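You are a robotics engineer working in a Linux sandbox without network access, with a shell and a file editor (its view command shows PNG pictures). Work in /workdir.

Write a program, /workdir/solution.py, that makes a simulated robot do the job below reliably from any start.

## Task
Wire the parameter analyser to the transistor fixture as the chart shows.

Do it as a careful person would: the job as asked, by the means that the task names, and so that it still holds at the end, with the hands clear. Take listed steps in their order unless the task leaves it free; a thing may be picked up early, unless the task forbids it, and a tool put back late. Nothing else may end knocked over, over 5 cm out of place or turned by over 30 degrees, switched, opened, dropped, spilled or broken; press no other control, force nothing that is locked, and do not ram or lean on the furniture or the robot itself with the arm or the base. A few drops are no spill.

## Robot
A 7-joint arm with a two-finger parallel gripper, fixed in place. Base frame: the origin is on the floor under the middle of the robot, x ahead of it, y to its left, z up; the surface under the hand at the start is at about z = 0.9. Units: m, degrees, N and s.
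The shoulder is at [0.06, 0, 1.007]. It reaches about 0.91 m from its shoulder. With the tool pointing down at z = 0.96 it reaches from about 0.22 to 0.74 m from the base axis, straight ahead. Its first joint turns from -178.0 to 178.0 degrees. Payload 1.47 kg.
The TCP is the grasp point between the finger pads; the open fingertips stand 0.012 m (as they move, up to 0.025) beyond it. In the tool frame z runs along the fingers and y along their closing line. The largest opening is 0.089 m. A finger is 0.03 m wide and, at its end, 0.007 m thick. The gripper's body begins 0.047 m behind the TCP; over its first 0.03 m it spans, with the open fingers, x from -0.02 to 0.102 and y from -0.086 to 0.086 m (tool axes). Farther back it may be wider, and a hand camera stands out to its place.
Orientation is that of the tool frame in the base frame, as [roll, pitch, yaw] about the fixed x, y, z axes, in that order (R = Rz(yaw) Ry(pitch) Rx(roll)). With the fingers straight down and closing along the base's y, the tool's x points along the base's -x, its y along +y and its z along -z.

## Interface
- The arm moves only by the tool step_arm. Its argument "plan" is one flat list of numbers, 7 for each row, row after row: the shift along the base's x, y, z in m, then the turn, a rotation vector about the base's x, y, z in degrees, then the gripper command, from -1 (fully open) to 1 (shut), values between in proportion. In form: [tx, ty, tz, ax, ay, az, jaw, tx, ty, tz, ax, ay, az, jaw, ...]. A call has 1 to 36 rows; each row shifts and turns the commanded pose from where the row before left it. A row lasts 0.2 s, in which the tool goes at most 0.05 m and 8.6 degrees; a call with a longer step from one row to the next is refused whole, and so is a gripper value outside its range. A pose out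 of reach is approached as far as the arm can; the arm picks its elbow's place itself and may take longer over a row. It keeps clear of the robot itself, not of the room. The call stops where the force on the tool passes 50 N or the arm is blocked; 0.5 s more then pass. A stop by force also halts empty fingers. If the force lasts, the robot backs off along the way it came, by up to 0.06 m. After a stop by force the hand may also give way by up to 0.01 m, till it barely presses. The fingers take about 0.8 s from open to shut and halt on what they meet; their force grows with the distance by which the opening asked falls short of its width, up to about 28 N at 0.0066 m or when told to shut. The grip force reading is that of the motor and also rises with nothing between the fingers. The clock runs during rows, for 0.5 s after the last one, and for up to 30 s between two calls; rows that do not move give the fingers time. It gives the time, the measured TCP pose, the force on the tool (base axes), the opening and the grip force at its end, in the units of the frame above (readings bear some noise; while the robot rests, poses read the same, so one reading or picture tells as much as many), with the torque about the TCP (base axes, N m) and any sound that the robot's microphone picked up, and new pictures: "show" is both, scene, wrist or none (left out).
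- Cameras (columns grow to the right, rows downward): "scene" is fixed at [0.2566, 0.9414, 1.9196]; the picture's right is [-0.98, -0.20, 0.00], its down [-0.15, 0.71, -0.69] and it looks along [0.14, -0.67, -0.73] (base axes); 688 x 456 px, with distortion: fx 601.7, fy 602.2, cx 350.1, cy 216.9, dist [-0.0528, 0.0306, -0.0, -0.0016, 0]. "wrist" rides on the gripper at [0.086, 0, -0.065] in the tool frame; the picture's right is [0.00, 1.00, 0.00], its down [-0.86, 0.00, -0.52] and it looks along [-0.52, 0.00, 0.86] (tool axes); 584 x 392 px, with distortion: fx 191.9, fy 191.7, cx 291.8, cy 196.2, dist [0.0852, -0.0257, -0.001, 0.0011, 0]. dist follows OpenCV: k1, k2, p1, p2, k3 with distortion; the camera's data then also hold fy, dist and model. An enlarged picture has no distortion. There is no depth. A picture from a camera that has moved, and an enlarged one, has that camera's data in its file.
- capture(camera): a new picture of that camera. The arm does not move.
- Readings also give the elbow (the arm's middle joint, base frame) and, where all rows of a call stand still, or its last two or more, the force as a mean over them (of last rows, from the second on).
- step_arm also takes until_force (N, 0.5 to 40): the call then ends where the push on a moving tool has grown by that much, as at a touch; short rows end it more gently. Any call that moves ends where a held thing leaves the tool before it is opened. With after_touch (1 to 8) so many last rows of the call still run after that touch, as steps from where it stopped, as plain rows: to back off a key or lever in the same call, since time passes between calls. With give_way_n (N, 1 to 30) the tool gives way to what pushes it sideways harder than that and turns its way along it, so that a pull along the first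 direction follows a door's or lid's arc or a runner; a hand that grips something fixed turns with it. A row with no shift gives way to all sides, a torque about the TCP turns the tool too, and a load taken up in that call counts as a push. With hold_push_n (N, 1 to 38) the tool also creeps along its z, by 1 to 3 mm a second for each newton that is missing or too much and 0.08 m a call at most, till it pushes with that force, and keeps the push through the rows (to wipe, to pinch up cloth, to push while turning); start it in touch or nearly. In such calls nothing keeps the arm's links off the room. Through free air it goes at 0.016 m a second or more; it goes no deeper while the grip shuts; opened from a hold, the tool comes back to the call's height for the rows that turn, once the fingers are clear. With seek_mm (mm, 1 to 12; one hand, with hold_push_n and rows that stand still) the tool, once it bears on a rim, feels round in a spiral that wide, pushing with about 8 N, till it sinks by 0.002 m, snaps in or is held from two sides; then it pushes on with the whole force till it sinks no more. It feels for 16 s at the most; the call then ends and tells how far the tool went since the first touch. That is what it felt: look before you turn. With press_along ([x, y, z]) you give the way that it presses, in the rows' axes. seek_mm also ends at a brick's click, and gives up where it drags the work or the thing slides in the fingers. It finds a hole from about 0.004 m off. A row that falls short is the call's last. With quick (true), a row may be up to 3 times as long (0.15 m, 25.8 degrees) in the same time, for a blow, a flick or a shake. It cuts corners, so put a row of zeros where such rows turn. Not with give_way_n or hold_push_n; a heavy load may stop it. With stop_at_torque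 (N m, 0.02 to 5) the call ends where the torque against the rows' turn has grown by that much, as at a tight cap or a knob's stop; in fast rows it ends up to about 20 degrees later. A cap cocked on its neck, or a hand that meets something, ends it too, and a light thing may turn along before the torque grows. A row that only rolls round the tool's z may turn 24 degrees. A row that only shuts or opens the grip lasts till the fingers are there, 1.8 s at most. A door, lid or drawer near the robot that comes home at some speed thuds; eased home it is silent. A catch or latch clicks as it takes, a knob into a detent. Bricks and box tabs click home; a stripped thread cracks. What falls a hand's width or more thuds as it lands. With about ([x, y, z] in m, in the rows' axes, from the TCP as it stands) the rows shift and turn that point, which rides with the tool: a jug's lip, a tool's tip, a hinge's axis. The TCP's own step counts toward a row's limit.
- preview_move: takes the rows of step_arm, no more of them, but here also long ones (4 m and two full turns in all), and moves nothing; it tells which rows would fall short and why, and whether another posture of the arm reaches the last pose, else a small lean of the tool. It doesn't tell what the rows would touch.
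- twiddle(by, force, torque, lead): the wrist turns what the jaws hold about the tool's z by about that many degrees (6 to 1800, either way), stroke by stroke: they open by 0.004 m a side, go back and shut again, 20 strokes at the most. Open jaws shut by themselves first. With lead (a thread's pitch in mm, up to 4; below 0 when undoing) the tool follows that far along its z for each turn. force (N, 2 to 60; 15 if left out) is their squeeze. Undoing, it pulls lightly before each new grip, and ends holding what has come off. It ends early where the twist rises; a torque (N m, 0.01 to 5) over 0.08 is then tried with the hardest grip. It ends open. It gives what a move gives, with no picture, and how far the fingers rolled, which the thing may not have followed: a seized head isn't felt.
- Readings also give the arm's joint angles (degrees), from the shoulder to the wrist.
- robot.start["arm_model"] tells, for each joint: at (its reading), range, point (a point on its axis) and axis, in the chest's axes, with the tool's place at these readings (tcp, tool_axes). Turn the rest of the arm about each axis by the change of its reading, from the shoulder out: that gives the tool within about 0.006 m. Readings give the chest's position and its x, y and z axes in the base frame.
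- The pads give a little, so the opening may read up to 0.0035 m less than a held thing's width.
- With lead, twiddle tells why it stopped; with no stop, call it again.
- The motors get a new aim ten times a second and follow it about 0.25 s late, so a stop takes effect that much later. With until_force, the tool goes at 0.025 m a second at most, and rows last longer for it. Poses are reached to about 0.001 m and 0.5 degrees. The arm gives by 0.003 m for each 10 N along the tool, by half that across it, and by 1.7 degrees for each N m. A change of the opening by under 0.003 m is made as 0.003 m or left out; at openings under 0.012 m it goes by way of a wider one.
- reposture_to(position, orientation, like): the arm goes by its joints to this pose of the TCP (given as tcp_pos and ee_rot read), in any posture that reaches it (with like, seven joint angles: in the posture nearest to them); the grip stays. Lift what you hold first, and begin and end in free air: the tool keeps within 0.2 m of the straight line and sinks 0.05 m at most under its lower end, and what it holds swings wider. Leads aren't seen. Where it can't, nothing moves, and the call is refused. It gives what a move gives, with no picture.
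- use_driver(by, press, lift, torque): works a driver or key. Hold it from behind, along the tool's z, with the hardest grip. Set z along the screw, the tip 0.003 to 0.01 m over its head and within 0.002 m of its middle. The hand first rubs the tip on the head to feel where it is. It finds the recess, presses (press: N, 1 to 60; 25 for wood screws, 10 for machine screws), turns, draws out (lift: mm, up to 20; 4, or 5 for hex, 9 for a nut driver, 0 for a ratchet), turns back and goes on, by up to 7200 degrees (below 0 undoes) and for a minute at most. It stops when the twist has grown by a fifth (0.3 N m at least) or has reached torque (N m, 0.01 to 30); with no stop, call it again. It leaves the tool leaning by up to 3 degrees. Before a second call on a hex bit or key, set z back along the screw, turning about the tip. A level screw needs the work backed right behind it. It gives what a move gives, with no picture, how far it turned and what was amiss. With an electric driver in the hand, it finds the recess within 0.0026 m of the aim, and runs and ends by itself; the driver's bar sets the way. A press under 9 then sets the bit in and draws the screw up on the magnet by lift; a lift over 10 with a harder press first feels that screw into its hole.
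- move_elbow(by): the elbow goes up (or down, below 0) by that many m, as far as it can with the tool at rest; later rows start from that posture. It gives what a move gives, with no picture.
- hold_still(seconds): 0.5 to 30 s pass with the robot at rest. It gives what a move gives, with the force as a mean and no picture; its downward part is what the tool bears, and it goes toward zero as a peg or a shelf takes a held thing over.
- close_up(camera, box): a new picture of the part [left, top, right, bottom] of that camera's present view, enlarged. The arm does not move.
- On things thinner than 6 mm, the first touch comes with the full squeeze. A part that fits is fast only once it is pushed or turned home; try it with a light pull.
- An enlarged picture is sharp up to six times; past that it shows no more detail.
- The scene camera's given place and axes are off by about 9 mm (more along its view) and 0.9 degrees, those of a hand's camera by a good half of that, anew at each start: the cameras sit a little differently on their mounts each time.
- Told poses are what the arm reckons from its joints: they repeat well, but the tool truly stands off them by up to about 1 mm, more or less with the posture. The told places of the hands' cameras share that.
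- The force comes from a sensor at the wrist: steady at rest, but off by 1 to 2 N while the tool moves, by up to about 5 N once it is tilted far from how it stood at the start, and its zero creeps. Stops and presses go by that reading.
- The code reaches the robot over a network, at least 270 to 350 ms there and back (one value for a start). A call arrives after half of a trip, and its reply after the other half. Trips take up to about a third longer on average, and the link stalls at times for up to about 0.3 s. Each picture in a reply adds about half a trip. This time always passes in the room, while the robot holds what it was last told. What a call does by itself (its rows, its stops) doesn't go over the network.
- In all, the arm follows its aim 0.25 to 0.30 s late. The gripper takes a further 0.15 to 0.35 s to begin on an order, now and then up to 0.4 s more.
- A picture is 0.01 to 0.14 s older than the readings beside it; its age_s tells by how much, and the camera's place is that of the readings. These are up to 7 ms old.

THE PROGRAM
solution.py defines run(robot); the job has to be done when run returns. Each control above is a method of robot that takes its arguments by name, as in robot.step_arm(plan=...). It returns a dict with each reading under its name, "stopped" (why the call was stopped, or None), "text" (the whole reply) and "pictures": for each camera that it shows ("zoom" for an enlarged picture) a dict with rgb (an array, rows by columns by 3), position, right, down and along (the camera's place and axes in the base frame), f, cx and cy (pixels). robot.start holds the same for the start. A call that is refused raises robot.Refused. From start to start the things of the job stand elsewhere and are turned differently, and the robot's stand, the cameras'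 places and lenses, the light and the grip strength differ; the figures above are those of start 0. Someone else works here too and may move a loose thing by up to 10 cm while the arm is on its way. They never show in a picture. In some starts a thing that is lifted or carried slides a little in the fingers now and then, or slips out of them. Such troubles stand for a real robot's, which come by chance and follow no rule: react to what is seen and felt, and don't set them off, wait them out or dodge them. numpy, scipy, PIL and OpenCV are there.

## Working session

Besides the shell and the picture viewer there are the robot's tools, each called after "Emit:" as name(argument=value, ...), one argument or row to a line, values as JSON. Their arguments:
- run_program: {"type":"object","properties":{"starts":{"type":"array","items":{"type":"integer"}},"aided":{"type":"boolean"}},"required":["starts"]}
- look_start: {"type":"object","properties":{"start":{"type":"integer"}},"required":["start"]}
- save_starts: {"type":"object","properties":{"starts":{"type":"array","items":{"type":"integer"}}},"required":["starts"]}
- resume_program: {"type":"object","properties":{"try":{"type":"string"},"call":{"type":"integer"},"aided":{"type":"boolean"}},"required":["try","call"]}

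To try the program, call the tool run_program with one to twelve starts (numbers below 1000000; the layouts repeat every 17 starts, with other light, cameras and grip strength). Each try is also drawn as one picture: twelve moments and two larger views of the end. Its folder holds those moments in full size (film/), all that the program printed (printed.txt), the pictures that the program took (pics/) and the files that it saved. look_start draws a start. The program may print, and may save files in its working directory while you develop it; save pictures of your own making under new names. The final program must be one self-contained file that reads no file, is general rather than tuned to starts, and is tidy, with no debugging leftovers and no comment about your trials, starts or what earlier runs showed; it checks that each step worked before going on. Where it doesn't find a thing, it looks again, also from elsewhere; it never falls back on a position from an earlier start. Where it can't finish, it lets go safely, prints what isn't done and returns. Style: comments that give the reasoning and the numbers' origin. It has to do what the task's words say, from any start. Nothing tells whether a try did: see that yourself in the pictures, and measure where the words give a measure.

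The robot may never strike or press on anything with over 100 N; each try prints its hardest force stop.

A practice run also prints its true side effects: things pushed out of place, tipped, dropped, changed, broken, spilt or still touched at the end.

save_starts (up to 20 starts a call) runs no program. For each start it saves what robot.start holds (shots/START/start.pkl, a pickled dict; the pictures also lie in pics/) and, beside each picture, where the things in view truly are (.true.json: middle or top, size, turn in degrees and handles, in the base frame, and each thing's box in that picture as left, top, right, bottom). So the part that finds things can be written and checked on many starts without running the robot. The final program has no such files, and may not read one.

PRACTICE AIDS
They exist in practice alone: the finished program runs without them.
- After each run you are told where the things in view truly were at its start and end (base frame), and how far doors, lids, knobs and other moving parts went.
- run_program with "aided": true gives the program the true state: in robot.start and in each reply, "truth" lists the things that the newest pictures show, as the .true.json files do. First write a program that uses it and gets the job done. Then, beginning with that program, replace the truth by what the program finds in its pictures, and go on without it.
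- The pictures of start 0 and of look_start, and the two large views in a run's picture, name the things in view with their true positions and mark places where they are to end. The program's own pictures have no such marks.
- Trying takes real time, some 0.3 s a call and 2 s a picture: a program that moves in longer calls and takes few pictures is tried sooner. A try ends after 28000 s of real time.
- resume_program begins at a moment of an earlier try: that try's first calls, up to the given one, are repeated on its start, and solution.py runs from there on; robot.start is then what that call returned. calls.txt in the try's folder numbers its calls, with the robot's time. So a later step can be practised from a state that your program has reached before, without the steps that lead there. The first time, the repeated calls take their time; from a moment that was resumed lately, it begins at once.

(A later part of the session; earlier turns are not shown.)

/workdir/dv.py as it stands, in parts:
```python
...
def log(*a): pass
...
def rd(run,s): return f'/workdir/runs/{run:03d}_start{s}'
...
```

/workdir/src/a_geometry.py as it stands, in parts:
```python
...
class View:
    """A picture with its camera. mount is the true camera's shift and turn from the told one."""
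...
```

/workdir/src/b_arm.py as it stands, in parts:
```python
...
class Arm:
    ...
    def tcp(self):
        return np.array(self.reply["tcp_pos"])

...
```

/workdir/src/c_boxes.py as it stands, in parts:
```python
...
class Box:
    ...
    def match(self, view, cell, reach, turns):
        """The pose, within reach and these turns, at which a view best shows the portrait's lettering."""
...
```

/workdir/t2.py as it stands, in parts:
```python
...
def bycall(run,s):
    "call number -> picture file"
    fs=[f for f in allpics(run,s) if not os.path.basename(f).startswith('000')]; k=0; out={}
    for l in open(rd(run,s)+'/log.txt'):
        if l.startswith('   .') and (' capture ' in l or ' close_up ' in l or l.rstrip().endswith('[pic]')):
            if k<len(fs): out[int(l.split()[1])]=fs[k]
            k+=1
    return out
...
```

```bash
cd /workdir && cp -r src bak/src_034 && cat sm.py && cat lg.py && python3 sm.py 034 53 57 58
```

```text
import sys,re,glob
run=int(sys.argv[1]); starts=sys.argv[2:] or sorted([d.split('start')[1] for d in glob.glob(f'/workdir/runs/{run:03d}_start*')],key=int)
SH={'the fingers did not get hold of the lead':'nohold','the lead slipped out':'SLIP','the arm was stopped':'STOPPED'}
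for s in starts:
    n=0; out=[]; cur=None
    for l in open(f'/workdir/runs/{run:03d}_start{s}/log.txt'):
        w=l.split()
        if not w: continue
        if w[0]=='.': 
            n=int(w[1])
            if 'pop' in l: out.append(f'POP@{n}')
            if 'thud' in l: out.append(f'THUD@{n}')
            continue
        if w[0]=='=====':
            key=(w[1][:3]+w[2][0].upper()+w[3]) if w[1]!='slide' else 'slide'
            out.append(f'| {key}@{n}' if key!=cur else f',{n}'); cur=key
        elif w[0]=='TROUBLE':
            t=' '.join(w[1:]); out.append(SH.get(t,t.replace('the plug did not go into the ','').replace('analyser: ','').replace('fixture: ','')[:30]))
        elif w[0]=='relocate': out.append('reloc')
        elif w[0]=='swept': out.append('W')
        elif w[0]=='caught': out.append('CAUGHT')
        elif w[0]=='cord': out.append('cord')
        elif w[0]=='push' and w[1]!='seated': out.append(w[1][0])
        elif w[0]=='measured': 
            v=re.findall(r'-?\d+\.\d*',l); out.append(f'M{w[1][0]}({float(v[0]):.3f},{float(v[1]):.3f},{float(v[3]):.0f})')
        elif w[0]=='stands' and out and out[-1]!='INSPECT': out.append('INSPECT'); cur=None
    t=' '.join(out).replace(' ,',',')
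    t=re.sub(r'(\| \w+@\d+ )+(?=\||INSPECT)',lambda m:'|'+'.'*m.group(0).count('|')+' ',t)
    print(s,':',t[:int(1500)],'\n')
import sys,re
run,s=int(sys.argv[1]),sys.argv[2]
a=int(sys.argv[3]) if len(sys.argv)>3 else 0; b=int(sys.argv[4]) if len(sys.argv)>4 else 10**9
skip=sys.argv[5].split(',') if len(sys.argv)>5 else []
n=0; last=None; rep=[]
for l in open(f'/workdir/runs/{run:03d}_start{s}/log.txt'):
    l=l.rstrip().replace('np.float64','').replace('array','')
    if l.startswith('   .'):
        n=int(l.split()[1])
        if 'calls' in skip and a<=n<=b: print(l[:170])
        continue
    if a<=n<=b and l.split()[0] not in skip and l.split()[0] not in ('strain','mount'):
        print(n,re.sub(r'(\d\.\d{3})\d+',r'\1',re.sub(r' +',' ',l))[:260])
53 : | yelA4@33 reloc,50 reloc,92 s s | yelF5@186 nohold,222 reloc nohold,275 reloc cord nohold,316 reloc nohold,352 reloc,394 | whiA6@455 reloc,472 | whiF4@504 reloc,521 |.. | blaA5@627 s s | blaF6@695 s |.. | redF2@816 s s |. | bluF3@915 

57 : | yelA4@35 reloc,52 s s |. | whiA6@154 s s s W s s W s CAUGHT stuck,271 THUD@272 Ma(0.349,0.602,44) reloc,292 | whiF4@330 m | oraF0@382 s s s W s s SLIP,481 Mf(0.584,0.343,46) | oraA1@519 Ma(0.350,0.602,44) the orange lead was not found,555 the orange lead was not found,591 the orange lead was not found,627 Ma(0.349,0.602,44) the orange lead was not found,667 the orange lead was not found,699 the orange lead was not found,735 the orange lead was not found,771 the orange lead was not found |..... | redA0@978 

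58 : | yelA4@33 reloc,50 |. | whiA6@117 s s |. | greA3@219 m | greF1@265 s | oraF0@316 s s s W m m m m m m m missed,490 Mf(0.667,-0.117,3) reloc,511 s | oraA1@563 m m m m m m m missed,657 reloc,674 |... | blaF6@812 s |. | bluA2@894 s s s W s s SLIP,994 Ma(0.673,0.231,0) reloc,1015 nohold,1032 reloc,1049 
```

```bash
cd /workdir && python3 sm.py 034 51 55 61 62 65 52 54 56 59
```

```text
51 : |. | bluF3@28 Mf(0.656,-0.227,11) Mf(0.656,-0.226,11) | slide@92 Mf(0.609,-0.211,8),117 Mf(0.639,-0.212,8) | bluA2@147 reloc nohold,158 reloc nohold,169 reloc cord,191 m m m | yelA4@254 reloc CAUGHT CAUGHT CAUGHT,275 reloc CAUGHT CAUGHT CAUGHT,296 reloc CAUGHT,315 s |. | whiA6@402 reloc,419 reloc,436 |... | greA3@572 Ma(0.624,0.131,0) s s s W m m m m s s s W m m m m m m m missed,867 Ma(0.621,0.129,1) reloc,888 m m m m m m m missed,989 reloc,1006 reloc cord,1028 nohold,1045 reloc,1062 nohold | greF1@1079 

55 : | yelA4@33 reloc CAUGHT CAUGHT CAUGHT,54 reloc cord CAUGHT,78 s s s W m m m m s s s W m m m m m m m missed,371 Ma(0.672,0.230,-0) reloc,396 m m m m m m m missed,498 reloc,519 reloc cord,545 m m m m m m m missed |. | whiA6@687 reloc,704 reloc,721 s s s W s s SLIP,820 | whiF4@856 Ma(0.671,0.230,-1) there is no room to pinch the ,916 Ma(0.671,0.230,-1) there is no room to pinch the ,972 cord CAUGHT CAUGHT,1034 

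61 : |. | bluF3@28 Mf(0.674,-0.208,11) | slide@102 Mf(0.600,-0.195,7),132 Mf(0.631,-0.196,8) | bluA2@160 s s | yelA4@226 reloc CAUGHT CAUGHT CAUGHT,247 reloc,264 reloc CAUGHT CAUGHT,283 reloc CAUGHT CAUGHT,302 reloc cord CAUGHT CAUGHT CAUGHT,328 CAUGHT the lead is caught,347 reloc CAUGHT CAUGHT CAUGHT,368 nohold |.. | whiF4@454 s s |.. | greF1@589 m m |... | redA0@748 reloc,765 reloc,782 reloc,799 reloc,816 reloc,833 reloc,850 reloc,867 reloc |. INSPECT | redA0@937 Mf(0.631,-0.196,8) m m m m m m m 

62 : |. | bluF3@28 Mf(0.697,-0.154,5) Mf(0.697,-0.154,5) | slide@98 Mf(0.650,-0.146,-2) Mf(0.650,-0.146,-2),128 Mf(0.679,-0.145,-2) |. | yelF5@188 reloc,205 reloc nohold,223 reloc there is no room to pinch the ,241 reloc there is no room to pinch the ,259 | yelA4@299 reloc nohold,313 reloc there is no room to pinch the ,331 reloc there is no room to pinch the ,349 reloc there is no room to pinch the ,367 reloc there is no room to pinch the ,381 reloc there is no room to pinch the ,399 reloc there is no room to pinch the ,417 reloc there is no room to pinch the  | whiA6@435 s s s W s s SLIP,535 Ma(0.674,0.179,-1) | whiF4@572 Ma(0.674,0.179,-1) cord CAUGHT,617 m m m m m m m missed,714 reloc,731 reloc,748 s s |. | oraA1@847 s s s W s s SLIP,947 cord,1011 nohold,1028 reloc,1045 

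65 : |. | bluF3@28 Mf(0.736,-0.174,15) Mf(0.736,-0.174,15) | slide@118 Mf(0.756,-0.159,14) Mf(0.757,-0.159,14),156 Mf(0.649,-0.143,3) Mf(0.649,-0.143,3),196 Mf(0.681,-0.144,3) | bluA2@224 s s s W s s s W s s s stuck,410 reloc,427 nohold,444 reloc,461 reloc cord,483 reloc cord,505 reloc,522 reloc | yelA4@539 reloc CAUGHT CAUGHT CAUGHT,560 reloc CAUGHT CAUGHT CAUGHT,581 CAUGHT the lead is caught,608 reloc CAUGHT CAUGHT CAUGHT,629 nohold,647 reloc CAUGHT CAUGHT CAUGHT,672 CAUGHT the lead is caught,695 reloc CAUGHT SLIP | yelF5@720 reloc CAUGHT CAUGHT CAUGHT,745 reloc CAUGHT CAUGHT CAUGHT,770 Ma(0.675,0.182,-1) reloc CAUGHT THUD@789 SLIP,791 |... | oraA1@934 

52 : | oraF0@33 reloc,50 reloc,67 |..... | blaA5@281 s |.. | greF1@402 reloc,419 |.... INSPECT 

54 : | yelA4@33 reloc,50 reloc,67 | yelF5@100 s | oraF0@153 reloc,170 | oraA1@206 s s |.......... INSPECT 

56 : | whiA6@33 reloc,50 |... | greF1@186 m |. | blaA5@265 m |. | oraA1@347 s |... | redF2@499 s s | redA0@563 s INSPECT 

59 : | yelA4@33 reloc,50 reloc,67 |.. | whiF4@168 s s |. | greF1@276 s s |........ INSPECT 
```

```bash
cd /workdir && grep -h '^push\|^touch\|^tip' runs/034_start58/log.txt | cut -c1-200 | head -70
```

```text
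tip [ 8.7836  0.     52.3287]
touch 3.3
push seated 0.3:3(1) 4.1:2(1) 4.5:5(1) 7.8:4(1) 8.3:6(2) 8.7:8(1) 9.2:10(3) 9.6:12(1) 10.1:14(1) R 13.4:10(0)
tip [13.0746 -0.     48.8187]
touch 0.0
push seated 5.5:1(1) 6.8:3(2) 8.2:5(2) 8.8:6(2) 9.6:9(2) 10.7:10(3) 12.7:10(1)
tip [11.8299 -0.     49.5034]
touch 0.3
push stuck 1.8:2(3) 3.7:5(1) 4.0:6(1) 5.0:8(2) 8.0:7(1) 8.0:10(1) 8.3:12(2) 8.9:15(3) R 9.8:14(2) 9.9:16(1) 10.0:18(2) 10.1:20(1)
push stuck 15.4:3(3) 15.6:6(3) 15.7:8(1) 15.7:11(2) 15.7:13(2) R 16.3:13(0) 16.3:15(2) 16.2:19(3) 16.4:20(2) 17.7:22(2)
push seated 16.7:3(2) 16.8:6(3) 17.2:8(1) 17.2:12(2) 17.2:14(3) R 17.6:13(1) 17.8:15(2) 17.8:19(2)
tip [12.8596  0.     50.7625]
touch 0.1
push seated 2.6:2(2) 3.8:3(1) 6.3:3(1) 7.9:4(2) 8.3:7(1) 9.0:9(2) 9.5:12(2) 13.3:9(1)
tip [12.2022 -0.     49.2064]
touch 0.3
push missed 0.2:4(0) 0.2:6(1) 0.2:8(2)
push seated 4.9:2(1) 5.3:5(2) 5.4:8(3) 7.0:8(1) 7.2:11(2) 7.2:13(2) 7.7:15(1) R 11.2:12(3) 11.3:14(3) 12.3:15(1) 14.4:16(1)
tip [10.9711  0.     52.4169]
touch -0.5
push stuck 2.8:2(0) 3.4:4(1) 4.3:6(1) 7.3:5(1) 7.7:9(2) 8.2:11(1) 8.5:13(2) 9.0:15(1) R 9.8:14(0) 9.9:16(2) 10.1:20(3)
push seated 14.9:3(3) 15.0:7(3) 15.1:10(4) 15.1:13(3) R 15.6:11(2) 15.5:14(1) 16.4:16(2) 18.0:18(0)
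tip [12.8566 -0.     48.7715]
touch -0.5
push stuck 3.3:3(1) 3.5:4(1) 4.2:8(3) 4.8:9(1) 7.8:7(2) 8.0:12(2) 8.4:14(4) R 9.2:13(4) 9.2:15(1) 9.4:17(1) 9.5:20(1)
push stuck 14.3:3(2) 14.3:8(4) 14.4:10(4) 14.5:13(3) 14.5:15(1) R 14.9:15(1) 14.8:17(2) 14.9:20(2) 14.9:22(1) 15.0:26(2)
push stuck 14.6:3(2) 14.9:8(3) 14.9:10(3) 14.9:13(3) 14.9:14(1) R 15.2:15(2) 15.1:17(1) 15.1:20(2) 15.3:24(4) 15.6:25(1) 15.9:28(3)
push missed 3.9:3(0) 3.9:7(3) 4.1:9(2) 4.0:12(2) 4.1:13(1) R 3.9:14(1) 4.0:17(3)
push missed 3.7:3(1) 3.8:6(1) 3.7:8(1) 3.8:12(3) 3.8:13(1) R 3.7:13(1) 3.7:17(2)
push missed 3.9:3(1) 4.0:6(1) 4.1:8(1) 3.9:12(3) 3.9:15(3) R 4.0:14(2) 3.9:17(3)
push missed 3.7:3(1) 3.9:7(2) 4.0:8(1) 3.9:12(3) 4.1:15(3)
push missed 3.9:3(1) 3.9:6(1) 4.0:8(2) 3.9:12(3) 4.0:15(2) R 3.9:14(2) 4.0:17(3)
push missed 4.0:3(2) 4.2:6(1) 4.1:8(1) 4.0:12(3) 4.2:13(2) 4.1:16(3)
push missed 4.0:3(1) 4.0:6(3) 4.0:9(2) 4.2:11(0) 4.0:14(1) R 4.0:14(2) 3.9:17(3)
tip [12.6886 -0.     50.1745]
touch 0.2
push stuck 3.4:2(0) 3.5:5(1) 4.5:7(1) 7.3:7(1) 7.8:9(1) 8.2:11(1) 8.5:14(2) R 9.2:13(1) 9.1:16(3) 9.3:18(2) 9.6:20(0)
push seated 14.1:4(4) 14.5:7(4) 14.8:9(2) 14.7:12(3) 14.6:14(2) R 15.0:14(1) 14.8:16(1) 15.5:18(1) 17.6:19(2)
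tip [13.0699  0.     48.9087]
touch -0.2
push missed 0.2:3(0) 0.3:6(2) 0.2:8(2)
push missed 0.3:3(0) 0.3:6(1) 0.3:8(2)
push missed 0.5:3(0) 0.3:6(1) 0.4:8(2) 0.4:10(0)
push missed 0.7:4(1) 0.6:6(2) 0.6:9(2)
push missed 0.3:4(1) 0.4:6(1) 0.4:9(3)
push missed 0.5:3(1) 0.4:6(1) 0.4:8(2)
push missed 0.4:3(0) 0.4:6(1) 0.4:8(2)
tip [12.7136  0.     49.1286]
touch -0.8
push seated 4.7:3(0) 6.1:4(1) 7.5:5(2) 7.9:7(1) 8.3:10(1) 8.5:12(2) 8.5:15(1) R 13.1:9(4)
tip [13.0407  0.     50.4493]
touch -0.2
push seated 3.8:2(0) 4.4:3(3) 6.3:4(1) 7.8:6(1) 8.8:8(3) 9.4:9(1) 11.1:11(1) 13.3:11(1)
tip [13.0712 -0.     50.5379]
touch -0.7
push seated 0.7:3(1) 3.8:3(1) 4.0:5(1) 7.2:5(1) 7.5:7(2) 7.9:9(2) 8.5:11(2) 8.9:13(2) 9.4:15(1) R 10.2:14(2) 11.0:15(1) 13.7:15(1)
tip [12.5944  0.     49.9479]
touch -0.5
push seated 2.4:2(1) 4.1:4(1) 4.9:6(1) 7.9:5(1) 8.1:8(2) 8.6:10(3) 8.9:12(1) 9.5:14(2) R 11.3:12(1) 12.9:12(1)
tip [ 9.9913 -0.     52.2813]
touch -0.5
push stuck 3.1:3(2) 4.1:5(1) 5.9:6(1) 7.6:7(2) 8.0:9(0) 8.4:13(1) 8.8:15(2) R 10.1:14(1) 10.1:18(5) 10.2:20(3)
push seated 12.5:4(2) 12.6:8(3) 12.6:11(2) 12.6:15(3) R 13.3:13(2) 13.4:15(2) 15.8:16(1)
tip [12.6459  0.     50.4833]
touch -0.1
push seated 1.5:3(1) 4.1:3(1) 5.9:3(2) 7.6:5(1) 8.6:7(1) 9.3:10(2) 10.1:14(5) R 12.6:9(1)
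tip [12.9676 -0.     50.6622]
touch -0.2
push stuck 3.3:2(2) 3.8:5(1) 4.3:7(2) 7.3:6(1) 7.8:9(0) 8.3:11(3) 8.8:13(1) R 9.5:12(0) 9.5:14(1) 9.6:17(2) 9.9:19(1)
push stuck 16.0:2(2) 16.0:6(4) 16.1:8(3) 16.4:9(1) 16.3:12(0) 16.3:15(1) R 17.0:14(1) 17.0:17(1) 17.4:19(2) 17.4:22(1) 17.4:26(4)
```

```bash
cd /workdir && diff bak/src_033/g_wire.py src/g_wire.py; for r in 032 033; do echo RUN $r; grep -h -A1 '^push stuck' <(cat runs/${r}_start*/log.txt | grep '^push') | cut -c1-130 | grep -v '^--' | head -24; done
```

```text
22,23c22,24
<     def push(self, zero, limit, top=None):
<         """Push down step by step: 'seated', 'stuck', or 'missed' if the pin stays at the top's height."""
---
>     def push(self, zero, limit, top):
>         """Push the held plug down step by step; top is the hand's height with the pin on the box's top.
>         Gives 'seated', 'stuck' or 'missed'."""
27c28
<         touch, record, result, rocked = arm.tcp[2], [], "stuck", False
---
>         record, rocked = [], False
29,30d29
<             # The arm bends under the push. Following the side force and undoing the turn keep the pin square.
<             bent = Rotation.from_matrix(square @ arm.tool_axes.T).as_rotvec(degrees=True)
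37a37,38
>                 # The arm bends under the push. Following the side force and undoing the turn keep the pin square.
>                 bent = Rotation.from_matrix(square @ arm.tool_axes.T).as_rotvec(degrees=True)
39,45c40,44
<             force, sunk = (arm.force - zero)[2], touch - arm.tcp[2]
<             record.append(f"{((top or touch) - arm.tcp[2]) * 1000:.1f}:{force:.0f}({np.hypot(*(arm.force - zero)[:2]):.0f})")
<             # In its socket the pin is 7 mm deep by the time that the force reaches 10 N.
<             if "snap" in arm.heard or (top and force > 10 and top - arm.tcp[2] < 0.005):
<                 result = "missed"
<                 break
<             if force > limit or sunk > SEATED_DEPTH + 0.006 or arm.width < SQUARE_HOLD[0]:
---
>             force, depth = (arm.force - zero)[2], top - arm.tcp[2]
>             record.append(f"{depth * 1000:.1f}:{force:.0f}({np.hypot(*(arm.force - zero)[:2]):.0f})")
>             # In its socket the pin goes 4 mm deep at once, and 8 mm by about 10 N.
>             missed = force > (8 if depth < 0.0025 else 15) and depth < 0.006
>             if "snap" in arm.heard or missed or force > limit or depth > SEATED_DEPTH + 0.006 or arm.width < SQUARE_HOLD[0]:
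48c47
<         for _ in range(1 if result == "missed" and "snap" not in arm.heard else 2):
---
>         for _ in range(2):
50c49
<         result = "seated" if "snap" in arm.heard else result
---
>         result = "seated" if "snap" in arm.heard else "missed" if missed else "stuck"
54,64d52
<     def bare_socket(self, box, index):
<         """From the hand over a socket: where that is, and whether it shows with no cord across it."""
<         socket = box.socket(index)
<         view = self.arm.look_at([socket + step * heading(box.azimuth + way) + UP * height
<                                  for step, height in ((0.032, 0), (0, 0.045)) for way in range(0, 360, 90)])
<         seen, score = spot_socket(view, socket, 0.004)
<         # This slanting view is exact across the hand only.
<         across = view.tool_axes[:, 1]
<         log('hover score', round(score, 2), 'off', round((seen - socket) @ across * 1000, 1))
<         return socket + across * ((seen - socket) @ across) * (score > 0.7), score > 0.85
< 
71d58
<         socket, bare = self.bare_socket(box, index)
75c62,69
<             return socket + offset + UP * height - axes @ tip, axes
---
>             return box.socket(index) + offset + UP * height - axes @ tip, axes
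> 
>         def lift(height):
>             self.carry((np.r_[arm.place[:2], pin_at(0.0, height)[0][2]], axes), step=0.005)
> 
>         def go_exactly(pose):
>             arm.take_reading(arm.look())
>             arm.move(pose, step=0.005)
85,91c79,84
<         result = None
<         for sweep in (-0.04, 0.022, -0.04):
<             # A cord over the socket keeps the plug from seating; the pin brushes it aside.
<             if result or not bare:
<                 self.carry(pin_at(-back * np.sign(sweep) * 0.018, 0.006), pin_at(-back * np.sign(sweep) * 0.018, 0.0015), step=0.005)
<                 self.carry(pin_at(back * sweep, 0.0015), step=0.005, until_force=4)
<                 self.carry((arm.place + UP * 0.005, axes), pin_at(0.0, 0.014), step=0.01)
---
>         for sweep in (0.0, -0.04, 0.022):
>             if sweep:
>                 # A cord across the socket keeps the plug from seating; the pin brushes it aside.
>                 lift(0.01)
>                 self.carry(*[pin_at(-back * np.sign(sweep) * 0.018, height) for height in (0.01, 0.0015)], step=0.005)
>                 self.carry(pin_at(back * sweep, 0.0015), step=0.005, until_force=3)
93,95c86
<                 bare = self.bare_socket(box, index)[1]
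<                 if not (bare or result or sweep > 0):
<                     continue
---
>             # The socket draws in a pin from 2 mm off, so these steps leave no gap.
97c88,90
<                 self.carry((arm.place * [1, 1, 0] + pin_at(0.0, 0.006)[0] * UP, axes), pin_at(along * offset, 0.006), step=0.01)
---
>                 lift(0.006)
>                 self.carry(pin_at(along * offset, 0.006), step=0.01)
>                 go_exactly(pin_at(along * offset, 0.006))
103,104c96
<                     # Let go, the plug stands up straight in its socket.
<                     arm.look_at(socket + UP * np.array([[-0.008], [0.05]]))
---
>                     # Let go, the plug stands up straight in its socket, about 10 mm deep.
107c99
<                     arm.move(pin_at(0.0, 0.004 - SEATED_DEPTH), step=0.005)
---
>                     go_exactly(pin_at(0.0, -0.0095))
109c101
<                     result = self.push(zero, limit)
---
>                     result = self.push(zero, limit, pin_at(0.0, 0.0)[0][2])
112d103
<             self.carry((arm.place + UP * 0.02, axes), step=0.004)
118,128c109,119
<         route = self.route(box, index, grasp.azimuth, tip)
<         axes, result = route[0][1], "the lead is caught"
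<         if self.draw(grasp.pose(0.04), *route) and arm.width < SQUARE_HOLD[1]:
<             result = self.seat(tip, box, index)
<         if result == "seated":
<             arm.grip(0.024)
<             arm.move((arm.place - axes[:, 2] * 0.05, axes), (arm.place - axes[:, 2] * 0.11 + UP * 0.09, axes))
<             return
<         arm.look_at(arm.tcp + arm.tool_axes @ tip + UP * np.array([[-0.02], [0.04]]))
<         if self.in_front(arm.place) < 0.07 and arm.place[2] > box.centre[2]:
<             self.carry((arm.place * [1, 1, 0] + route[1][0] * UP, arm.axes), route[0], step=0.01)
---
>         front, high, over = self.route(box, index, grasp.azimuth, tip)
>         axes, result = over[1], "the lead is caught"
>         if self.draw(grasp.pose(0.04), front) and arm.width < SQUARE_HOLD[1]:
>             if self.draw(high, over):
>                 result = self.seat(tip, box, index)
>             if result == "seated":
>                 arm.grip(0.024)
>                 arm.move((arm.place - axes[:, 2] * 0.05, axes), (arm.place - axes[:, 2] * 0.11 + UP * 0.09, axes))
>                 return
>             self.carry((np.r_[arm.place[:2], high[0][2]], axes), step=0.01)
>             self.draw(front)
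182c173
<         table = level_grid(self.on_table(box.point(-BOX_FRONT - 0.01, 0.0)), box.azimuth, 0.004, BOX_HALF_WIDTH, 0.004)
---
>         table = level_grid(self.on_table(box.point(-BOX_FRONT - 0.025, 0.0)), box.azimuth, 0.02, BOX_HALF_WIDTH, 0.004)
202c193
<                 view = self.arm.look_at(np.vstack([box.corners(), self.on_table(box.point(-BOX_FRONT - 0.02, 0.0))]))
---
>                 view = self.arm.look_at(np.vstack([box.corners(), self.on_table(box.point(-BOX_FRONT - 0.05, 0.0))]))
RUN 032
push stuck touch 0.9986 0.8:2.4(3,1.0) 3.2:3.1(3,0.5) 4.0:5.5(1,0.0) 4.7:7.6(1,0.3) 6.6:8.3(2,0.3) 7.4:10.5(2,0.2) 7.6:12.3(1,0.4)
push seated touch 0.9924 0.1:5.0(2,0.1) 0.1:7.5(4,0.1) 0.3:9.0(2,0.3) 0.3:12.8(3,0.5) 0.7:14.1(1,0.4) 1.1:16.2(2,0.5) 1.7:18.2(1,0
push stuck touch 1.0151 0.2:3.0(1,0.2) 0.6:5.3(2,0.4) 1.4:7.3(2,0.4) 4.1:6.4(0,0.7) 5.0:8.8(1,0.3) 5.6:12.8(3,0.3) 6.1:14.9(3,0.3)
push seated touch 1.0089 0.1:3.0(1,0.3) 0.3:7.2(3,0.3) 0.5:8.5(1,0.4) 0.5:13.0(4,0.5) 0.5:15.7(3,0.4) 0.7:18.5(3,0.5) 0.7:21.0(3,0
push stuck touch 1.0166 -0.5:1.8(1,0.2) 0.7:4.4(0,0.2) 1.4:7.5(1,0.3) 2.4:8.9(1,0.3) 3.4:11.5(0,0.7) 3.5:14.3(0,0.4) 3.6:18.7(1,0.
push seated touch 1.0088 -0.1:2.5(1,0.4) 0.2:7.0(2,0.4) 1.1:9.3(2,0.3) 1.5:11.8(1,0.5) 2.1:14.3(0,0.5) 2.6:17.6(1,0.3) 2.7:20.8(2,
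push stuck touch 1.0027 0.1:3.6(1,0.3) 0.0:6.9(3,0.4) 0.6:6.9(3,0.4) 4.7:4.9(3,0.7) 7.9:4.9(3,0.3) 8.0:8.9(1,0.1) 8.1:11.6(3,0.2) 
push seated touch 0.9937 0.0:3.4(1,0.2) 0.0:6.8(2,0.2) 0.0:9.9(4,0.4) 0.1:13.1(4,0.3) 0.2:14.7(2,0.6) 0.3:17.2(1,0.7) 3.8:18.4(3,0
push stuck touch 1.0143 0.0:2.7(1,0.3) 2.9:3.0(2,0.4) 3.0:5.0(1,0.3) 3.6:7.8(2,0.3) 7.1:7.0(2,0.4) 7.3:9.3(1,0.2) 7.9:11.3(2,0.3) 
push seated touch 1.0086 0.0:3.0(1,0.2) 0.1:6.0(2,0.2) 0.1:8.6(3,0.2) 0.2:11.6(3,0.4) 0.3:13.4(3,0.6) 0.3:16.0(2,0.7) 0.3:17.8(1,0
push stuck touch 1.0169 0.3:2.7(1,0.4) 2.4:2.6(3,0.4) 3.7:5.0(1,0.4) 4.2:7.1(1,0.3) 7.2:6.3(0,0.2) 7.4:9.7(2,0.2) 8.1:11.4(2,0.3) 
push seated touch 1.0084 -0.1:3.8(1,0.4) 0.0:6.5(3,0.1) 0.1:8.4(2,0.3) 0.2:11.4(2,0.4) 0.1:14.6(2,0.6) 0.2:16.6(2,0.4) 0.2:20.3(3,
push stuck touch 1.0199 2.0:1.6(1,0.1) 2.8:3.4(1,0.4) 5.4:4.6(1,0.4) 6.1:7.3(2,0.2) 6.1:11.8(3,0.2) 6.3:14.9(5,0.3) 6.5:19.1(2,0.4
push stuck touch 1.0075 0.1:2.9(3,0.3) 0.8:6.4(5,0.3) 1.2:8.3(4,0.4) 1.8:10.0(1,0.6) 2.3:15.1(3,0.5) 2.3:18.3(3,0.2) 2.6:23.3(5,0.
push seated touch 1.0085 0.0:3.0(3,0.1) 0.1:7.9(4,0.2) 0.1:11.2(4,0.4) 0.2:15.5(4,0.4) 2.6:13.1(3,0.6) 3.6:17.3(2,0.4)
push stuck touch 0.9984 0.1:2.8(1,0.2) 1.0:5.1(1,0.1) 4.2:4.4(1,0.3) 4.5:7.4(3,0.5) 5.6:11.0(3,0.4) 6.1:13.9(3,0.5) 6.4:16.4(1,0.5
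push seated touch 0.9936 0.0:3.9(2,0.3) 0.0:8.7(3,0.3) 0.0:12.7(3,0.4) 0.0:16.3(4,0.5) 0.2:19.0(4,0.3) 4.0:16.0(3,0.6)
push stuck touch 0.9985 0.0:2.9(2,0.3) 0.3:5.8(2,0.3) 1.5:8.1(1,0.3) 4.4:7.0(1,0.2) 4.6:9.6(1,0.0) 5.3:13.7(3,0.2) 5.8:16.3(3,0.4)
push seated touch 0.9936 0.0:3.2(1,0.1) 0.1:8.0(4,0.0) 0.2:11.0(3,0.1) 0.2:14.5(3,0.4) 0.2:17.0(3,0.5) 0.4:20.6(1,0.6) 4.5:17.4(1,
push stuck touch 1.0134 0.1:2.8(1,0.4) 0.5:4.2(0,0.2) 1.4:6.1(1,0.2) 4.1:6.3(0,0.4) 4.5:9.1(1,0.3) 5.0:11.1(3,0.3) 5.7:13.1(1,0.5)
push seated touch 1.0104 0.0:4.6(3,0.3) 0.1:6.9(3,0.2) 0.2:8.9(2,0.3) 0.2:12.4(2,0.7) 0.1:14.7(3,0.6) 1.8:15.2(1,0.4) 3.8:16.2(1,0
push stuck touch 1.0119 0.1:2.7(2,0.3) 0.5:5.5(1,0.3) 1.0:7.9(1,0.4) 4.2:6.0(0,0.3) 4.6:10.4(3,0.2) 4.7:12.2(2,0.3) 5.2:13.7(1,0.2
push seated touch 1.0099 -0.1:3.9(2,0.3) 0.2:5.9(1,0.5) 0.1:8.5(1,0.4) 0.2:11.9(3,0.1) 0.4:13.8(2,0.4) 0.2:17.1(3,0.7) 0.3:20.3(3,
push stuck touch 1.0111 0.0:2.8(1,0.3) 0.2:4.9(1,0.4) 0.7:6.4(1,0.3) 3.8:5.9(1,0.5) 4.0:8.9(1,0.3) 4.7:11.3(2,0.4) 5.1:13.5(3,0.5)
RUN 033
push stuck 3.1:2(0) 4.9:3(1) 7.4:4(1) 8.4:5(1) 9.3:8(1) 10.4:9(1) 10.8:12(1) 11.9:14(2) R 12.0:12(3) 12.0:16(2) 12.2:20(3)
push seated 0.2:4(3) 0.3:7(2) 0.3:10(3) 1.6:12(1) 1.7:15(2) R 1.9:14(2) 1.9:17(1) 3.3:19(2)
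push stuck 3.7:3(1) 4.0:5(1) 4.7:8(2) 8.1:7(0) 8.2:10(2) 8.6:12(1) 9.2:14(1) R 10.0:13(1) 10.1:15(0) 10.1:19(2) 10.3:21(2)
push seated 0.0:3(1) 0.1:6(2) 0.1:8(2) 0.2:11(1) 0.2:14(1) R 1.1:13(1) 1.2:16(3) 3.2:16(1)
push stuck 3.9:3(2) 4.0:5(2) 4.5:8(2) 7.5:6(1) 7.9:9(2) 8.3:12(2) 8.8:14(1) R 9.4:13(1) 9.5:16(2) 9.6:19(3) 9.9:20(2)
push seated -0.1:4(2) -0.1:6(2) 0.2:10(2) 0.2:12(2) 0.1:15(1) R 0.6:14(1) 0.7:16(2) 2.7:18(2) 4.3:18(1)
push stuck 3.3:3(1) 3.5:5(1) 4.1:7(1) 7.3:6(1) 7.7:9(2) 8.0:12(1) 8.4:13(1) R 9.4:13(2) 9.3:15(3) 9.5:18(1) 9.7:20(1)
push seated 0.1:3(1) 0.1:7(3) 0.3:9(2) 0.3:12(1) 0.2:14(2) R 1.0:13(1) 1.0:16(2) 2.5:17(1) 3.9:17(1)
push stuck 2.7:2(1) 3.7:6(3) 4.5:8(1) 7.3:6(1) 7.9:10(3) 8.4:13(1) 9.2:17(3) R 9.9:15(2) 9.9:18(3) 10.1:22(3)
push seated -0.1:5(2) -0.1:9(4) 0.0:13(4) 0.0:16(3) R 1.2:14(0) 2.1:16(4) 3.9:17(2)
push stuck 3.2:3(1) 3.6:6(2) 4.6:7(2) 7.7:6(1) 7.8:8(1) 8.4:12(2) 8.9:14(1) R 9.5:13(1) 9.5:16(2) 9.7:19(3)
push seated 0.0:4(3) 0.2:7(2) 0.2:9(2) 0.2:12(2) 0.2:15(3) R 0.7:14(2) 1.5:17(2) 3.1:17(2)
push stuck 3.6:3(1) 3.9:6(1) 4.4:6(1) 7.8:6(1) 8.1:9(3) 8.5:10(1) 8.7:13(1) 9.0:15(3) R 10.0:14(2) 10.0:17(0) 10.0:19(2)
push seated -0.1:4(1) -0.2:6(2) 0.0:9(1) 0.0:11(2) -0.1:14(3) R 0.8:13(1) 1.0:15(1) 3.5:16(1)
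push stuck 3.4:2(3) 3.4:6(4) 4.4:7(2) 6.6:7(2) 7.5:8(2) 8.0:11(3) 8.1:12(2) 8.8:14(1) R 10.1:13(2) 10.1:16(3) 10.1:18(1) 10.6:21(3
push seated -0.1:3(4) 0.4:6(3) 0.4:8(3) 0.5:11(2) 0.4:13(2) 0.4:16(1) R 1.5:15(2) 2.0:16(2) 4.0:16(1)
push stuck 3.2:3(1) 3.5:4(2) 4.3:7(2) 4.7:9(2) 8.3:7(1) 8.2:10(2) 8.5:13(2) R 9.4:12(1) 9.5:14(2) 9.6:17(3) 9.6:19(1) 10.3:22(3)
push seated 0.1:4(2) 0.2:6(1) 0.2:8(2) 0.1:11(2) 0.2:12(1) 0.4:16(2) R 1.4:15(1) 1.7:16(1) 4.5:18(1)
push stuck 3.0:3(0) 3.3:5(2) 3.8:6(0) 4.7:9(1) 7.7:8(0) 7.7:10(2) 8.0:13(3) 8.5:15(1) R 9.1:14(1) 9.2:17(2) 9.2:18(2) 9.4:20(2)
push seated 0.0:2(1) 0.1:6(3) 0.2:8(2) 0.2:11(2) 0.1:14(2) R 0.6:12(1) 0.6:16(2) 2.3:16(2) 3.9:16(1)
push stuck 3.5:2(1) 4.2:5(1) 4.7:7(1) 5.1:8(1) 8.1:8(1) 8.3:10(1) 8.6:12(1) 9.0:14(2) R 9.9:14(2) 10.1:17(3) 10.2:19(2) 10.4:21(2)
push seated -0.1:4(3) 0.1:6(3) 0.2:7(1) 0.1:11(2) 0.0:14(1) R 0.7:12(1) 0.9:14(1) 3.2:15(2)
push stuck 3.6:3(3) 4.1:6(2) 4.8:7(1) 8.2:6(1) 8.3:9(2) 8.7:12(3) 9.1:14(2) R 10.0:13(3) 10.1:14(1) 10.3:17(0) 10.2:19(1)
push seated 0.0:3(1) 0.1:6(2) 0.0:8(1) 0.1:11(2) 0.2:15(3) R 1.7:12(2) 2.8:14(1)
```

```bash
cd /workdir && python3 lg.py 34 58 330 395 calls | cut -c1-150
```

```text
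   . 330 step 659.6 [0.6485, -0.0125, 1.0142] F [1.2, 0.8, 0.0] w 0.0133 q [27, 1, -31, 121, 40, 25, 123]
   . 331 step 660.8 [0.6664, -0.0136, 1.0096] F [-0.2, 0.5, 0.1] w 0.0133 q [26, 5, -30, 117, 44, 26, 121]
   . 332 step 663.1 [0.6658, -0.0131, 1.0011] F [0.4, 0.3, 0.8] w 0.0133 q [26, 6, -30, 118, 46, 25, 119] stopped in row 7: the force on the tool chan
332 touch -0.5
   . 333 step 664.3 [0.6663, -0.0126, 1.0073] F [0.5, 0.6, -0.2] w 0.0133 q [26, 6, -30, 117, 44, 26, 120]
   . 334 step 665.5 [0.6493, -0.01, 1.0069] F [1.1, 0.8, -0.2] w 0.0133 q [27, 2, -30, 122, 42, 24, 121]
   . 335 capture wrist
   . 336 step 667.1 [0.6494, -0.0113, 1.007] F [1.0, 0.9, -0.2] w 0.0133 q [27, 2, -30, 122, 43, 24, 121]
   . 337 step 669.0 [0.6501, -0.0113, 0.9978] F [1.8, 1.3, -0.2] w 0.0133 q [27, 3, -30, 122, 45, 23, 119] stopped in row 5: the force on the tool cha
   . 338 step 670.1 [0.6501, -0.0114, 0.9978] F [0.3, 1.3, 2.6] w 0.0133 q [26, 3, -30, 122, 45, 23, 118]
   . 339 step 671.1 [0.6502, -0.0114, 0.9976] F [1.6, 1.7, 4.5] w 0.0133 q [26, 3, -30, 122, 45, 23, 118]
   . 340 step 672.2 [0.6503, -0.0114, 0.9969] F [-2.1, 1.8, 7.5] w 0.0129 q [26, 3, -29, 122, 46, 23, 118]
   . 341 step 673.2 [0.6507, -0.0111, 0.9963] F [0.1, 1.1, 9.0] w 0.0129 q [27, 3, -29, 122, 45, 23, 119]
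   . 342 step 674.2 [0.6503, -0.011, 0.9933] F [3.3, 1.5, 7.1] w 0.0129 q [26, 3, -29, 122, 46, 23, 118]
   . 343 step 675.3 [0.6504, -0.0111, 0.9931] F [-1.0, 1.3, 11.7] w 0.0129 q [26, 4, -29, 122, 46, 23, 117]
   . 344 step 676.4 [0.6503, -0.0112, 0.9927] F [-2.4, 1.4, 13.9] w 0.0129 q [26, 4, -29, 122, 47, 23, 117]
   . 345 step 681.2 [0.6502, -0.011, 0.9919] F [-2.4, 1.5, 13.1] w 0.0129 q [26, 4, -29, 122, 47, 22, 117]
   . 346 step 682.2 [0.6502, -0.0109, 0.9919] F [-0.2, 0.6, 14.7] w 0.0129 q [26, 4, -29, 122, 47, 22, 117]
   . 347 step 683.3 [0.65, -0.011, 0.9917] F [0.6, 1.0, 17.4] w 0.0129 q [26, 3, -29, 122, 48, 22, 116]
   . 348 step 684.3 [0.6503, -0.0112, 0.9916] F [0.0, 1.1, 19.7] w 0.0129 q [26, 4, -29, 122, 47, 23, 117]
   . 349 step 685.4 [0.6499, -0.011, 0.9913] F [1.2, 1.2, 11.5] w 0.0129 q [26, 3, -28, 123, 48, 21, 116]
   . 350 step 686.4 [0.65, -0.0108, 0.9914] F [4.7, 0.2, 6.0] w 0.0129 q [26, 3, -29, 123, 47, 21, 117]
350 push stuck 3.3:3(1) 3.5:4(1) 4.2:8(3) 4.8:9(1) 7.8:7(2) 8.0:12(2) 8.4:14(4) R 9.2:13(4) 9.2:15(1) 9.4:17(1) 9.5:20(1)
   . 351 step 688.3 [0.65, -0.0109, 0.9917] F [1.0, 0.7, 0.9] w 0.0207 q [26, 3, -28, 123, 47, 21, 117]
   . 352 capture wrist
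   . 353 step 689.8 [0.6464, -0.0111, 0.9882] F [1.9, 0.9, 2.5] w 0.0211 q [26, 3, -29, 123, 46, 23, 117]
   . 354 step 691.3 [0.6464, -0.0116, 0.9879] F [2.0, -0.2, 2.8] w 0.0133 q [26, 3, -29, 123, 45, 23, 118]
   . 355 step 692.6 [0.6463, -0.0116, 0.9879] F [2.3, -0.5, 1.4] w 0.0133 q [26, 3, -29, 123, 45, 22, 118] stopped in row 2: the force on the tool cha
   . 356 step 693.6 [0.6459, -0.0119, 0.9876] F [1.1, -1.4, 3.2] w 0.0133 q [26, 3, -29, 123, 47, 22, 117]
   . 357 step 694.7 [0.6462, -0.012, 0.9876] F [-2.8, -1.1, 8.0] w 0.0133 q [26, 3, -29, 123, 47, 22, 116]
   . 358 step 695.7 [0.646, -0.0121, 0.9875] F [-2.8, -0.1, 10.1] w 0.0133 q [25, 3, -28, 123, 48, 22, 116]
   . 359 step 696.8 [0.6458, -0.0123, 0.9874] F [-1.5, -0.4, 12.7] w 0.0133 q [25, 3, -28, 123, 49, 22, 115]
   . 360 step 697.9 [0.6458, -0.0123, 0.9874] F [-0.1, 0.9, 14.9] w 0.0133 q [25, 3, -28, 123, 49, 22, 115]
   . 361 step 702.8 [0.6459, -0.0121, 0.987] F [0.3, 0.6, 14.7] w 0.0129 q [25, 3, -28, 123, 48, 21, 115]
   . 362 step 703.8 [0.6462, -0.0124, 0.9871] F [-1.1, 0.5, 17.3] w 0.0129 q [25, 3, -28, 123, 48, 22, 116]
   . 363 step 704.9 [0.6459, -0.0124, 0.987] F [-0.5, 0.1, 20.3] w 0.0129 q [25, 3, -28, 123, 49, 22, 115]
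   . 364 step 705.9 [0.6461, -0.0125, 0.987] F [1.5, 1.4, 21.7] w 0.0129 q [25, 3, -28, 123, 49, 22, 115]
   . 365 step 706.9 [0.6459, -0.0123, 0.9869] F [-0.3, 0.8, 25.6] w 0.0129 q [25, 3, -28, 123, 48, 21, 115]
   . 366 step 708.2 [0.6457, -0.0124, 0.9865] F [3.5, 0.1, 12.8] w 0.0129 q [25, 3, -28, 124, 50, 21, 114]
   . 367 step 709.3 [0.6459, -0.0124, 0.9867] F [7.1, 0.3, 6.4] w 0.0129 q [25, 3, -28, 124, 49, 21, 114]
367 push stuck 14.3:3(2) 14.3:8(4) 14.4:10(4) 14.5:13(3) 14.5:15(1) R 14.9:15(1) 14.8:17(2) 14.9:20(2) 14.9:22(1) 15.0:26(2)
   . 368 step 711.6 [0.6456, -0.0121, 0.9873] F [1.2, 1.2, 1.8] w 0.0207 q [25, 3, -28, 124, 48, 21, 115]
   . 369 capture wrist
   . 370 step 713.3 [0.6456, -0.0124, 0.9874] F [1.5, 1.0, 2.8] w 0.0207 q [25, 3, -28, 123, 47, 23, 117]
   . 371 step 714.8 [0.6464, -0.0132, 0.9874] F [2.1, 0.3, 2.7] w 0.0129 q [25, 3, -28, 123, 45, 23, 119]
   . 372 step 716.1 [0.6462, -0.0134, 0.9873] F [1.6, -0.2, 1.5] w 0.0129 q [25, 3, -28, 123, 47, 23, 117] stopped in row 2: the force on the tool cha
   . 373 step 717.2 [0.6461, -0.0132, 0.9873] F [0.8, -1.0, 3.4] w 0.0129 q [25, 3, -28, 123, 46, 23, 117]
   . 374 step 718.2 [0.6454, -0.0133, 0.987] F [-1.7, -1.1, 7.6] w 0.0129 q [25, 3, -28, 123, 48, 22, 116]
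   . 375 step 719.3 [0.6455, -0.0135, 0.987] F [-2.2, 0.2, 10.1] w 0.0129 q [24, 3, -28, 123, 49, 22, 115]
   . 376 step 720.3 [0.6454, -0.013, 0.987] F [-1.7, 0.7, 12.8] w 0.0129 q [25, 3, -28, 123, 48, 21, 115]
   . 377 step 721.3 [0.6455, -0.0133, 0.987] F [0.5, 0.7, 14.4] w 0.0129 q [25, 3, -28, 123, 48, 22, 115]
   . 378 step 726.3 [0.6458, -0.013, 0.9867] F [-0.8, 0.6, 15.0] w 0.0129 q [24, 3, -27, 123, 49, 22, 115]
   . 379 step 727.3 [0.6459, -0.0128, 0.9868] F [1.8, 1.5, 17.1] w 0.0129 q [24, 3, -27, 123, 48, 22, 116]
   . 380 step 728.3 [0.6458, -0.0129, 0.9868] F [-0.3, 1.4, 20.2] w 0.0129 q [24, 3, -27, 123, 48, 22, 116]
   . 381 step 729.4 [0.6457, -0.013, 0.9866] F [-2.5, 1.6, 24.1] w 0.0129 q [24, 3, -27, 123, 49, 21, 115]
   . 382 step 730.5 [0.6461, -0.0131, 0.9863] F [-0.2, 1.3, 25.3] w 0.0129 q [24, 3, -27, 123, 49, 22, 115]
   . 383 step 731.5 [0.646, -0.0129, 0.986] F [-2.1, 1.3, 28.5] w 0.0129 q [24, 3, -27, 123, 48, 22, 115]
   . 384 step 732.8 [0.6453, -0.0127, 0.9859] F [5.5, 0.3, 13.3] w 0.0129 q [24, 3, -27, 124, 50, 21, 114]
   . 385 step 733.9 [0.6455, -0.0126, 0.986] F [6.4, -0.2, 7.8] w 0.0129 q [24, 3, -27, 124, 49, 21, 115]
385 push stuck 14.6:3(2) 14.9:8(3) 14.9:10(3) 14.9:13(3) 14.9:14(1) R 15.2:15(2) 15.1:17(1) 15.1:20(2) 15.3:24(4) 15.6:25(1) 15.9:28(3)
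   . 386 step 736.1 [0.6422, -0.0124, 1.0122] F [1.3, 0.6, 0.2] w 0.0133 q [24, 0, -28, 123, 40, 24, 123]
   . 387 step 738.4 [0.6664, -0.0091, 1.003] F [0.6, 1.1, 0.4] w 0.0129 q [23, 6, -27, 118, 44, 25, 120]
   . 388 step 741.6 [0.6088, -0.011, 1.0038] F [0.8, 0.7, -0.5] w 0.0129 q [23, -5, -26, 131, 37, 21, 124]
388 swept -0.04
   . 389 step 742.7 [0.6088, -0.0109, 1.0083] F [0.7, 0.7, -0.1] w 0.0129 q [23, -6, -26, 130, 36, 21, 125]
   . 390 step 744.5 [0.6492, -0.0103, 1.0084] F [0.8, 0.7, 0.0] w 0.0129 q [23, 2, -26, 121, 41, 24, 122]
   . 391 capture wrist
   . 392 step 746.1 [0.6487, -0.0113, 1.0085] F [0.7, 0.7, -0.2] w 0.0129 q [23, 2, -26, 122, 41, 24, 122]
   . 393 step 748.1 [0.6489, -0.0115, 0.9981] F [0.4, 0.9, 0.4] w 0.0129 q [23, 2, -26, 122, 44, 23, 119] stopped in row 6: the force on the tool chan
   . 394 step 749.3 [0.6488, -0.0119, 0.998] F [1.1, 0.8, 2.8] w 0.0129 q [23, 2, -26, 122, 45, 23, 119]
   . 395 step 750.3 [0.6487, -0.0117, 0.998] F [-1.3, 1.3, 6.9] w 0.0129 q [23, 2, -26, 122, 45, 23, 119]
```

```bash
cd /workdir && cat t2.py | head -40; ls runs/034_start58/pics | sed -n 100,130p | tr '\n' ' '; sed -n 345,356p runs/034_start58/calls.txt | cut -c1-300
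```

```text
from dv import *
def after(run,s,key):
    fs=[f for f in allpics(run,s) if not os.path.basename(f).startswith('000')]; k=0; out=[]
    for l in open(rd(run,s)+'/log.txt'):
        if l.startswith('   .') and (' capture ' in l or ' close_up ' in l or l.rstrip().endswith('[pic]')): k+=1
        if l.startswith(key): out.append(fs[k-1])
    return out
if __name__=='__main__':
    fs=after(27,0,'in front')+after(27,11,'in front')+after(28,0,'in front')[:1]+after(28,11,'in front')[:1]+after(28,10,'in front')[:1]+after(28,14,'in front')[-1:]
    print(fs); show([np.array(Image.open(f).convert('RGB')) for f in fs],2,1.3)

def bycall(run,s):
    "call number -> picture file"
    fs=[f for f in allpics(run,s) if not os.path.basename(f).startswith('000')]; k=0; out={}
    for l in open(rd(run,s)+'/log.txt'):
        if l.startswith('   .') and (' capture ' in l or ' close_up ' in l or l.rstrip().endswith('[pic]')):
            if k<len(fs): out[int(l.split()[1])]=fs[k]
            k+=1
    return out
def between(run,s,a,b): return [f for n,f in bycall(run,s).items() if a<=n<=b]
def im(f,crop=None):
    a=np.array(Image.open(f).convert('RGB'))
    return a if crop is None else cv2.resize(a[crop[1]:crop[3],crop[0]:crop[2]],(584,392),interpolation=cv2.INTER_CUBIC)
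1117_wrist.png 1118_zoom.json 1118_zoom.png 1119_zoom.json 1119_zoom.png 111_zoom.json 111_zoom.png 1122_zoom.json 1122_zoom.png 1126_wrist.json 1126_wrist.png 1129_wrist.json 1129_wrist.png 112_zoom.json 112_zoom.png 1137_wrist.json 1137_wrist.png 116_zoom.json 116_zoom.png 121_wrist.json 121_wrist.png 130_wrist.json 130_wrist.png 147_wrist.json 147_wrist.png 148_zoom.json 148_zoom.png 149_zoom.json 149_zoom.png 153_zoom.json 153_zoom.png 345 681.2 s step_arm
346 682.2 s step_arm
347 683.3 s step_arm
348 684.3 s step_arm
349 685.4 s step_arm
350 686.4 s step_arm
351 688.3 s step_arm
352 688.6 s capture
353 689.8 s step_arm
354 691.3 s step_arm
355 692.6 s step_arm
356 693.6 s step_arm
```

```bash
cd /workdir && cat dv.py | head -50; cat > t25.py <<'E'
from t2 import *
import re,sys
def readings(run,s):
    out={}
    for l in open(rd(run,s)+'/log.txt'):
        m=re.match(r'   \. (\d+) \w+ ([\d.]+) \[(.*?)\] F \[(.*?)\] w ([\d.]+)',l)
        if m: out[int(m[1])]=(np.array(eval(m[3])),np.array(eval(m[4])),float(m[5]))
    return out
if __name__=='__main__':
    run,s=34,58
    b=bycall(run,s); R=readings(run,s)
    for n,f in b.items():
        if 300<n<420:
            v=View(load(f)); m=max(k for k in R if k<=n)
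            print(n,os.path.basename(f),v.tcp.round(4),R[m][0],((v.tcp-R[m][0])*1000).round(1),R[m][2],Rotation.from_matrix(v.tool_axes).as_euler('xyz',degrees=True).round(1))
E
python3 t25.py
```

```text
import json, glob, os, sys, pickle, numpy as np, cv2
from PIL import Image
src=''.join(open(f).read() for f in sorted(glob.glob('/workdir/src/[a-z]_*.py')))
def log(*a): pass
exec(compile(src,'sol','exec'))
np.set_printoptions(precision=4, suppress=True, linewidth=200)
def rundir(run): return glob.glob(f'/workdir/runs/{int(run):03d}_*')[0]
def loadpic(f):
    d=json.load(open(f[:-4]+'.json')); d={k:(np.array(v) if isinstance(v,list) else v) for k,v in d.items()}
    d['rgb']=np.array(Image.open(f).convert('RGB')); return d
def pics(run,pat='*'): return sorted(glob.glob(rundir(run)+f'/pics/{pat}.png'),key=lambda f:int(os.path.basename(f).split('_')[0]))
def pic(run,n): return loadpic([f for f in pics(run,f'{n:03d}_*') if 'scene' not in f or n>0][0])
def show(ims,cols=1,scale=1,name='a'):
    ims=[np.clip(i,0,255).astype(np.uint8) for i in ims]; ims=[np.dstack([i]*3) if i.ndim==2 else i for i in ims]
    if scale!=1: ims=[cv2.resize(i,None,fx=scale,fy=scale,interpolation=cv2.INTER_AREA if scale<1 else cv2.INTER_CUBIC) for i in ims]
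    h=max(i.shape[0] for i in ims)+2; w=max(i.shape[1] for i in ims)+2; rows=-(-len(ims)//cols)
    M=np.zeros((rows*h,cols*w,3),np.uint8)
    for k,i in enumerate(ims): M[k//cols*h:k//cols*h+i.shape[0],k%cols*w:k%cols*w+i.shape[1]]=i
    Image.fromarray(M).save(f'/workdir/v/{name}.png'); print('saved',M.shape)
import re,ast
def survey012(s):
    d=glob.glob(f'/workdir/runs/012_start{s}')[0]; t=open(d+'/printed.txt').read()
    mount=np.array(ast.literal_eval(re.search(r'mount (\[.*\])',t).group(1))); b=ast.literal_eval(re.search(r'boxes (\[\[.*\]\])',t).group(1))
    boxes=[Box('analyser',.07,b[0]),Box('fixture',.055,b[1])]
    fs=sorted(glob.glob(d+'/pics/*.png'))
    return mount,boxes,[View(loadpic(f),mount) for f in fs[2:]]
def truth(s):
    out={}
    for cam in ('scene','wrist'):
        for t in json.load(open(f'/workdir/shots/{s}/pics/000_{cam}.true.json'))['things']:
            if 'plug' in t['name']: out[(t['name'].split()[0],tuple(t['centre']))]=(t['name'].split()[0],np.array(t['centre']),t['yaw']+90)
    return list(out.values())
def rd(run,s): return f'/workdir/runs/{run:03d}_start{s}'
def allpics(run,s): return sorted(glob.glob(rd(run,s)+'/pics/*.png'),key=lambda f:(int(os.path.basename(f).split('_')[0]),f))
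def index(run,s):
    "per-plug sections of log.txt: (title, lines, picture files)"
    fs=[f for f in allpics(run,s) if not os.path.basename(f).startswith('000')]
    calls=[l.split() for l in open(rd(run,s)+'/calls.txt')]; T={int(c[0]):float(c[1]) for c in calls if c and c[0].isdigit()}
    secs=[['survey',[],[]]]; k=0
    for l in open(rd(run,s)+'/log.txt'):
        if l.startswith('====='): secs.append([l.strip()[6:],[],[]])
        secs[-1][1].append(l.rstrip().replace('np.float64','').replace('array',''))
        if l.startswith('   .') and (' capture ' in l or ' close_up ' in l or l.rstrip().endswith('[pic]')) and k<len(fs): secs[-1][2].append(fs[k]); k+=1
    return secs
def getmount(run,s):
    t=open(rd(run,s)+'/log.txt').read(); return np.array(ast.literal_eval(re.search(r'mount (\[.*\])',t).group(1)))Traceback (most recent call last):
  File "/workdir/t25.py", line 14, in <module>
    v=View(load(f)); m=max(k for k in R if k<=n)
           ^^^^
NameError: name 'load' is not defined. Did you mean: 'float'?
```

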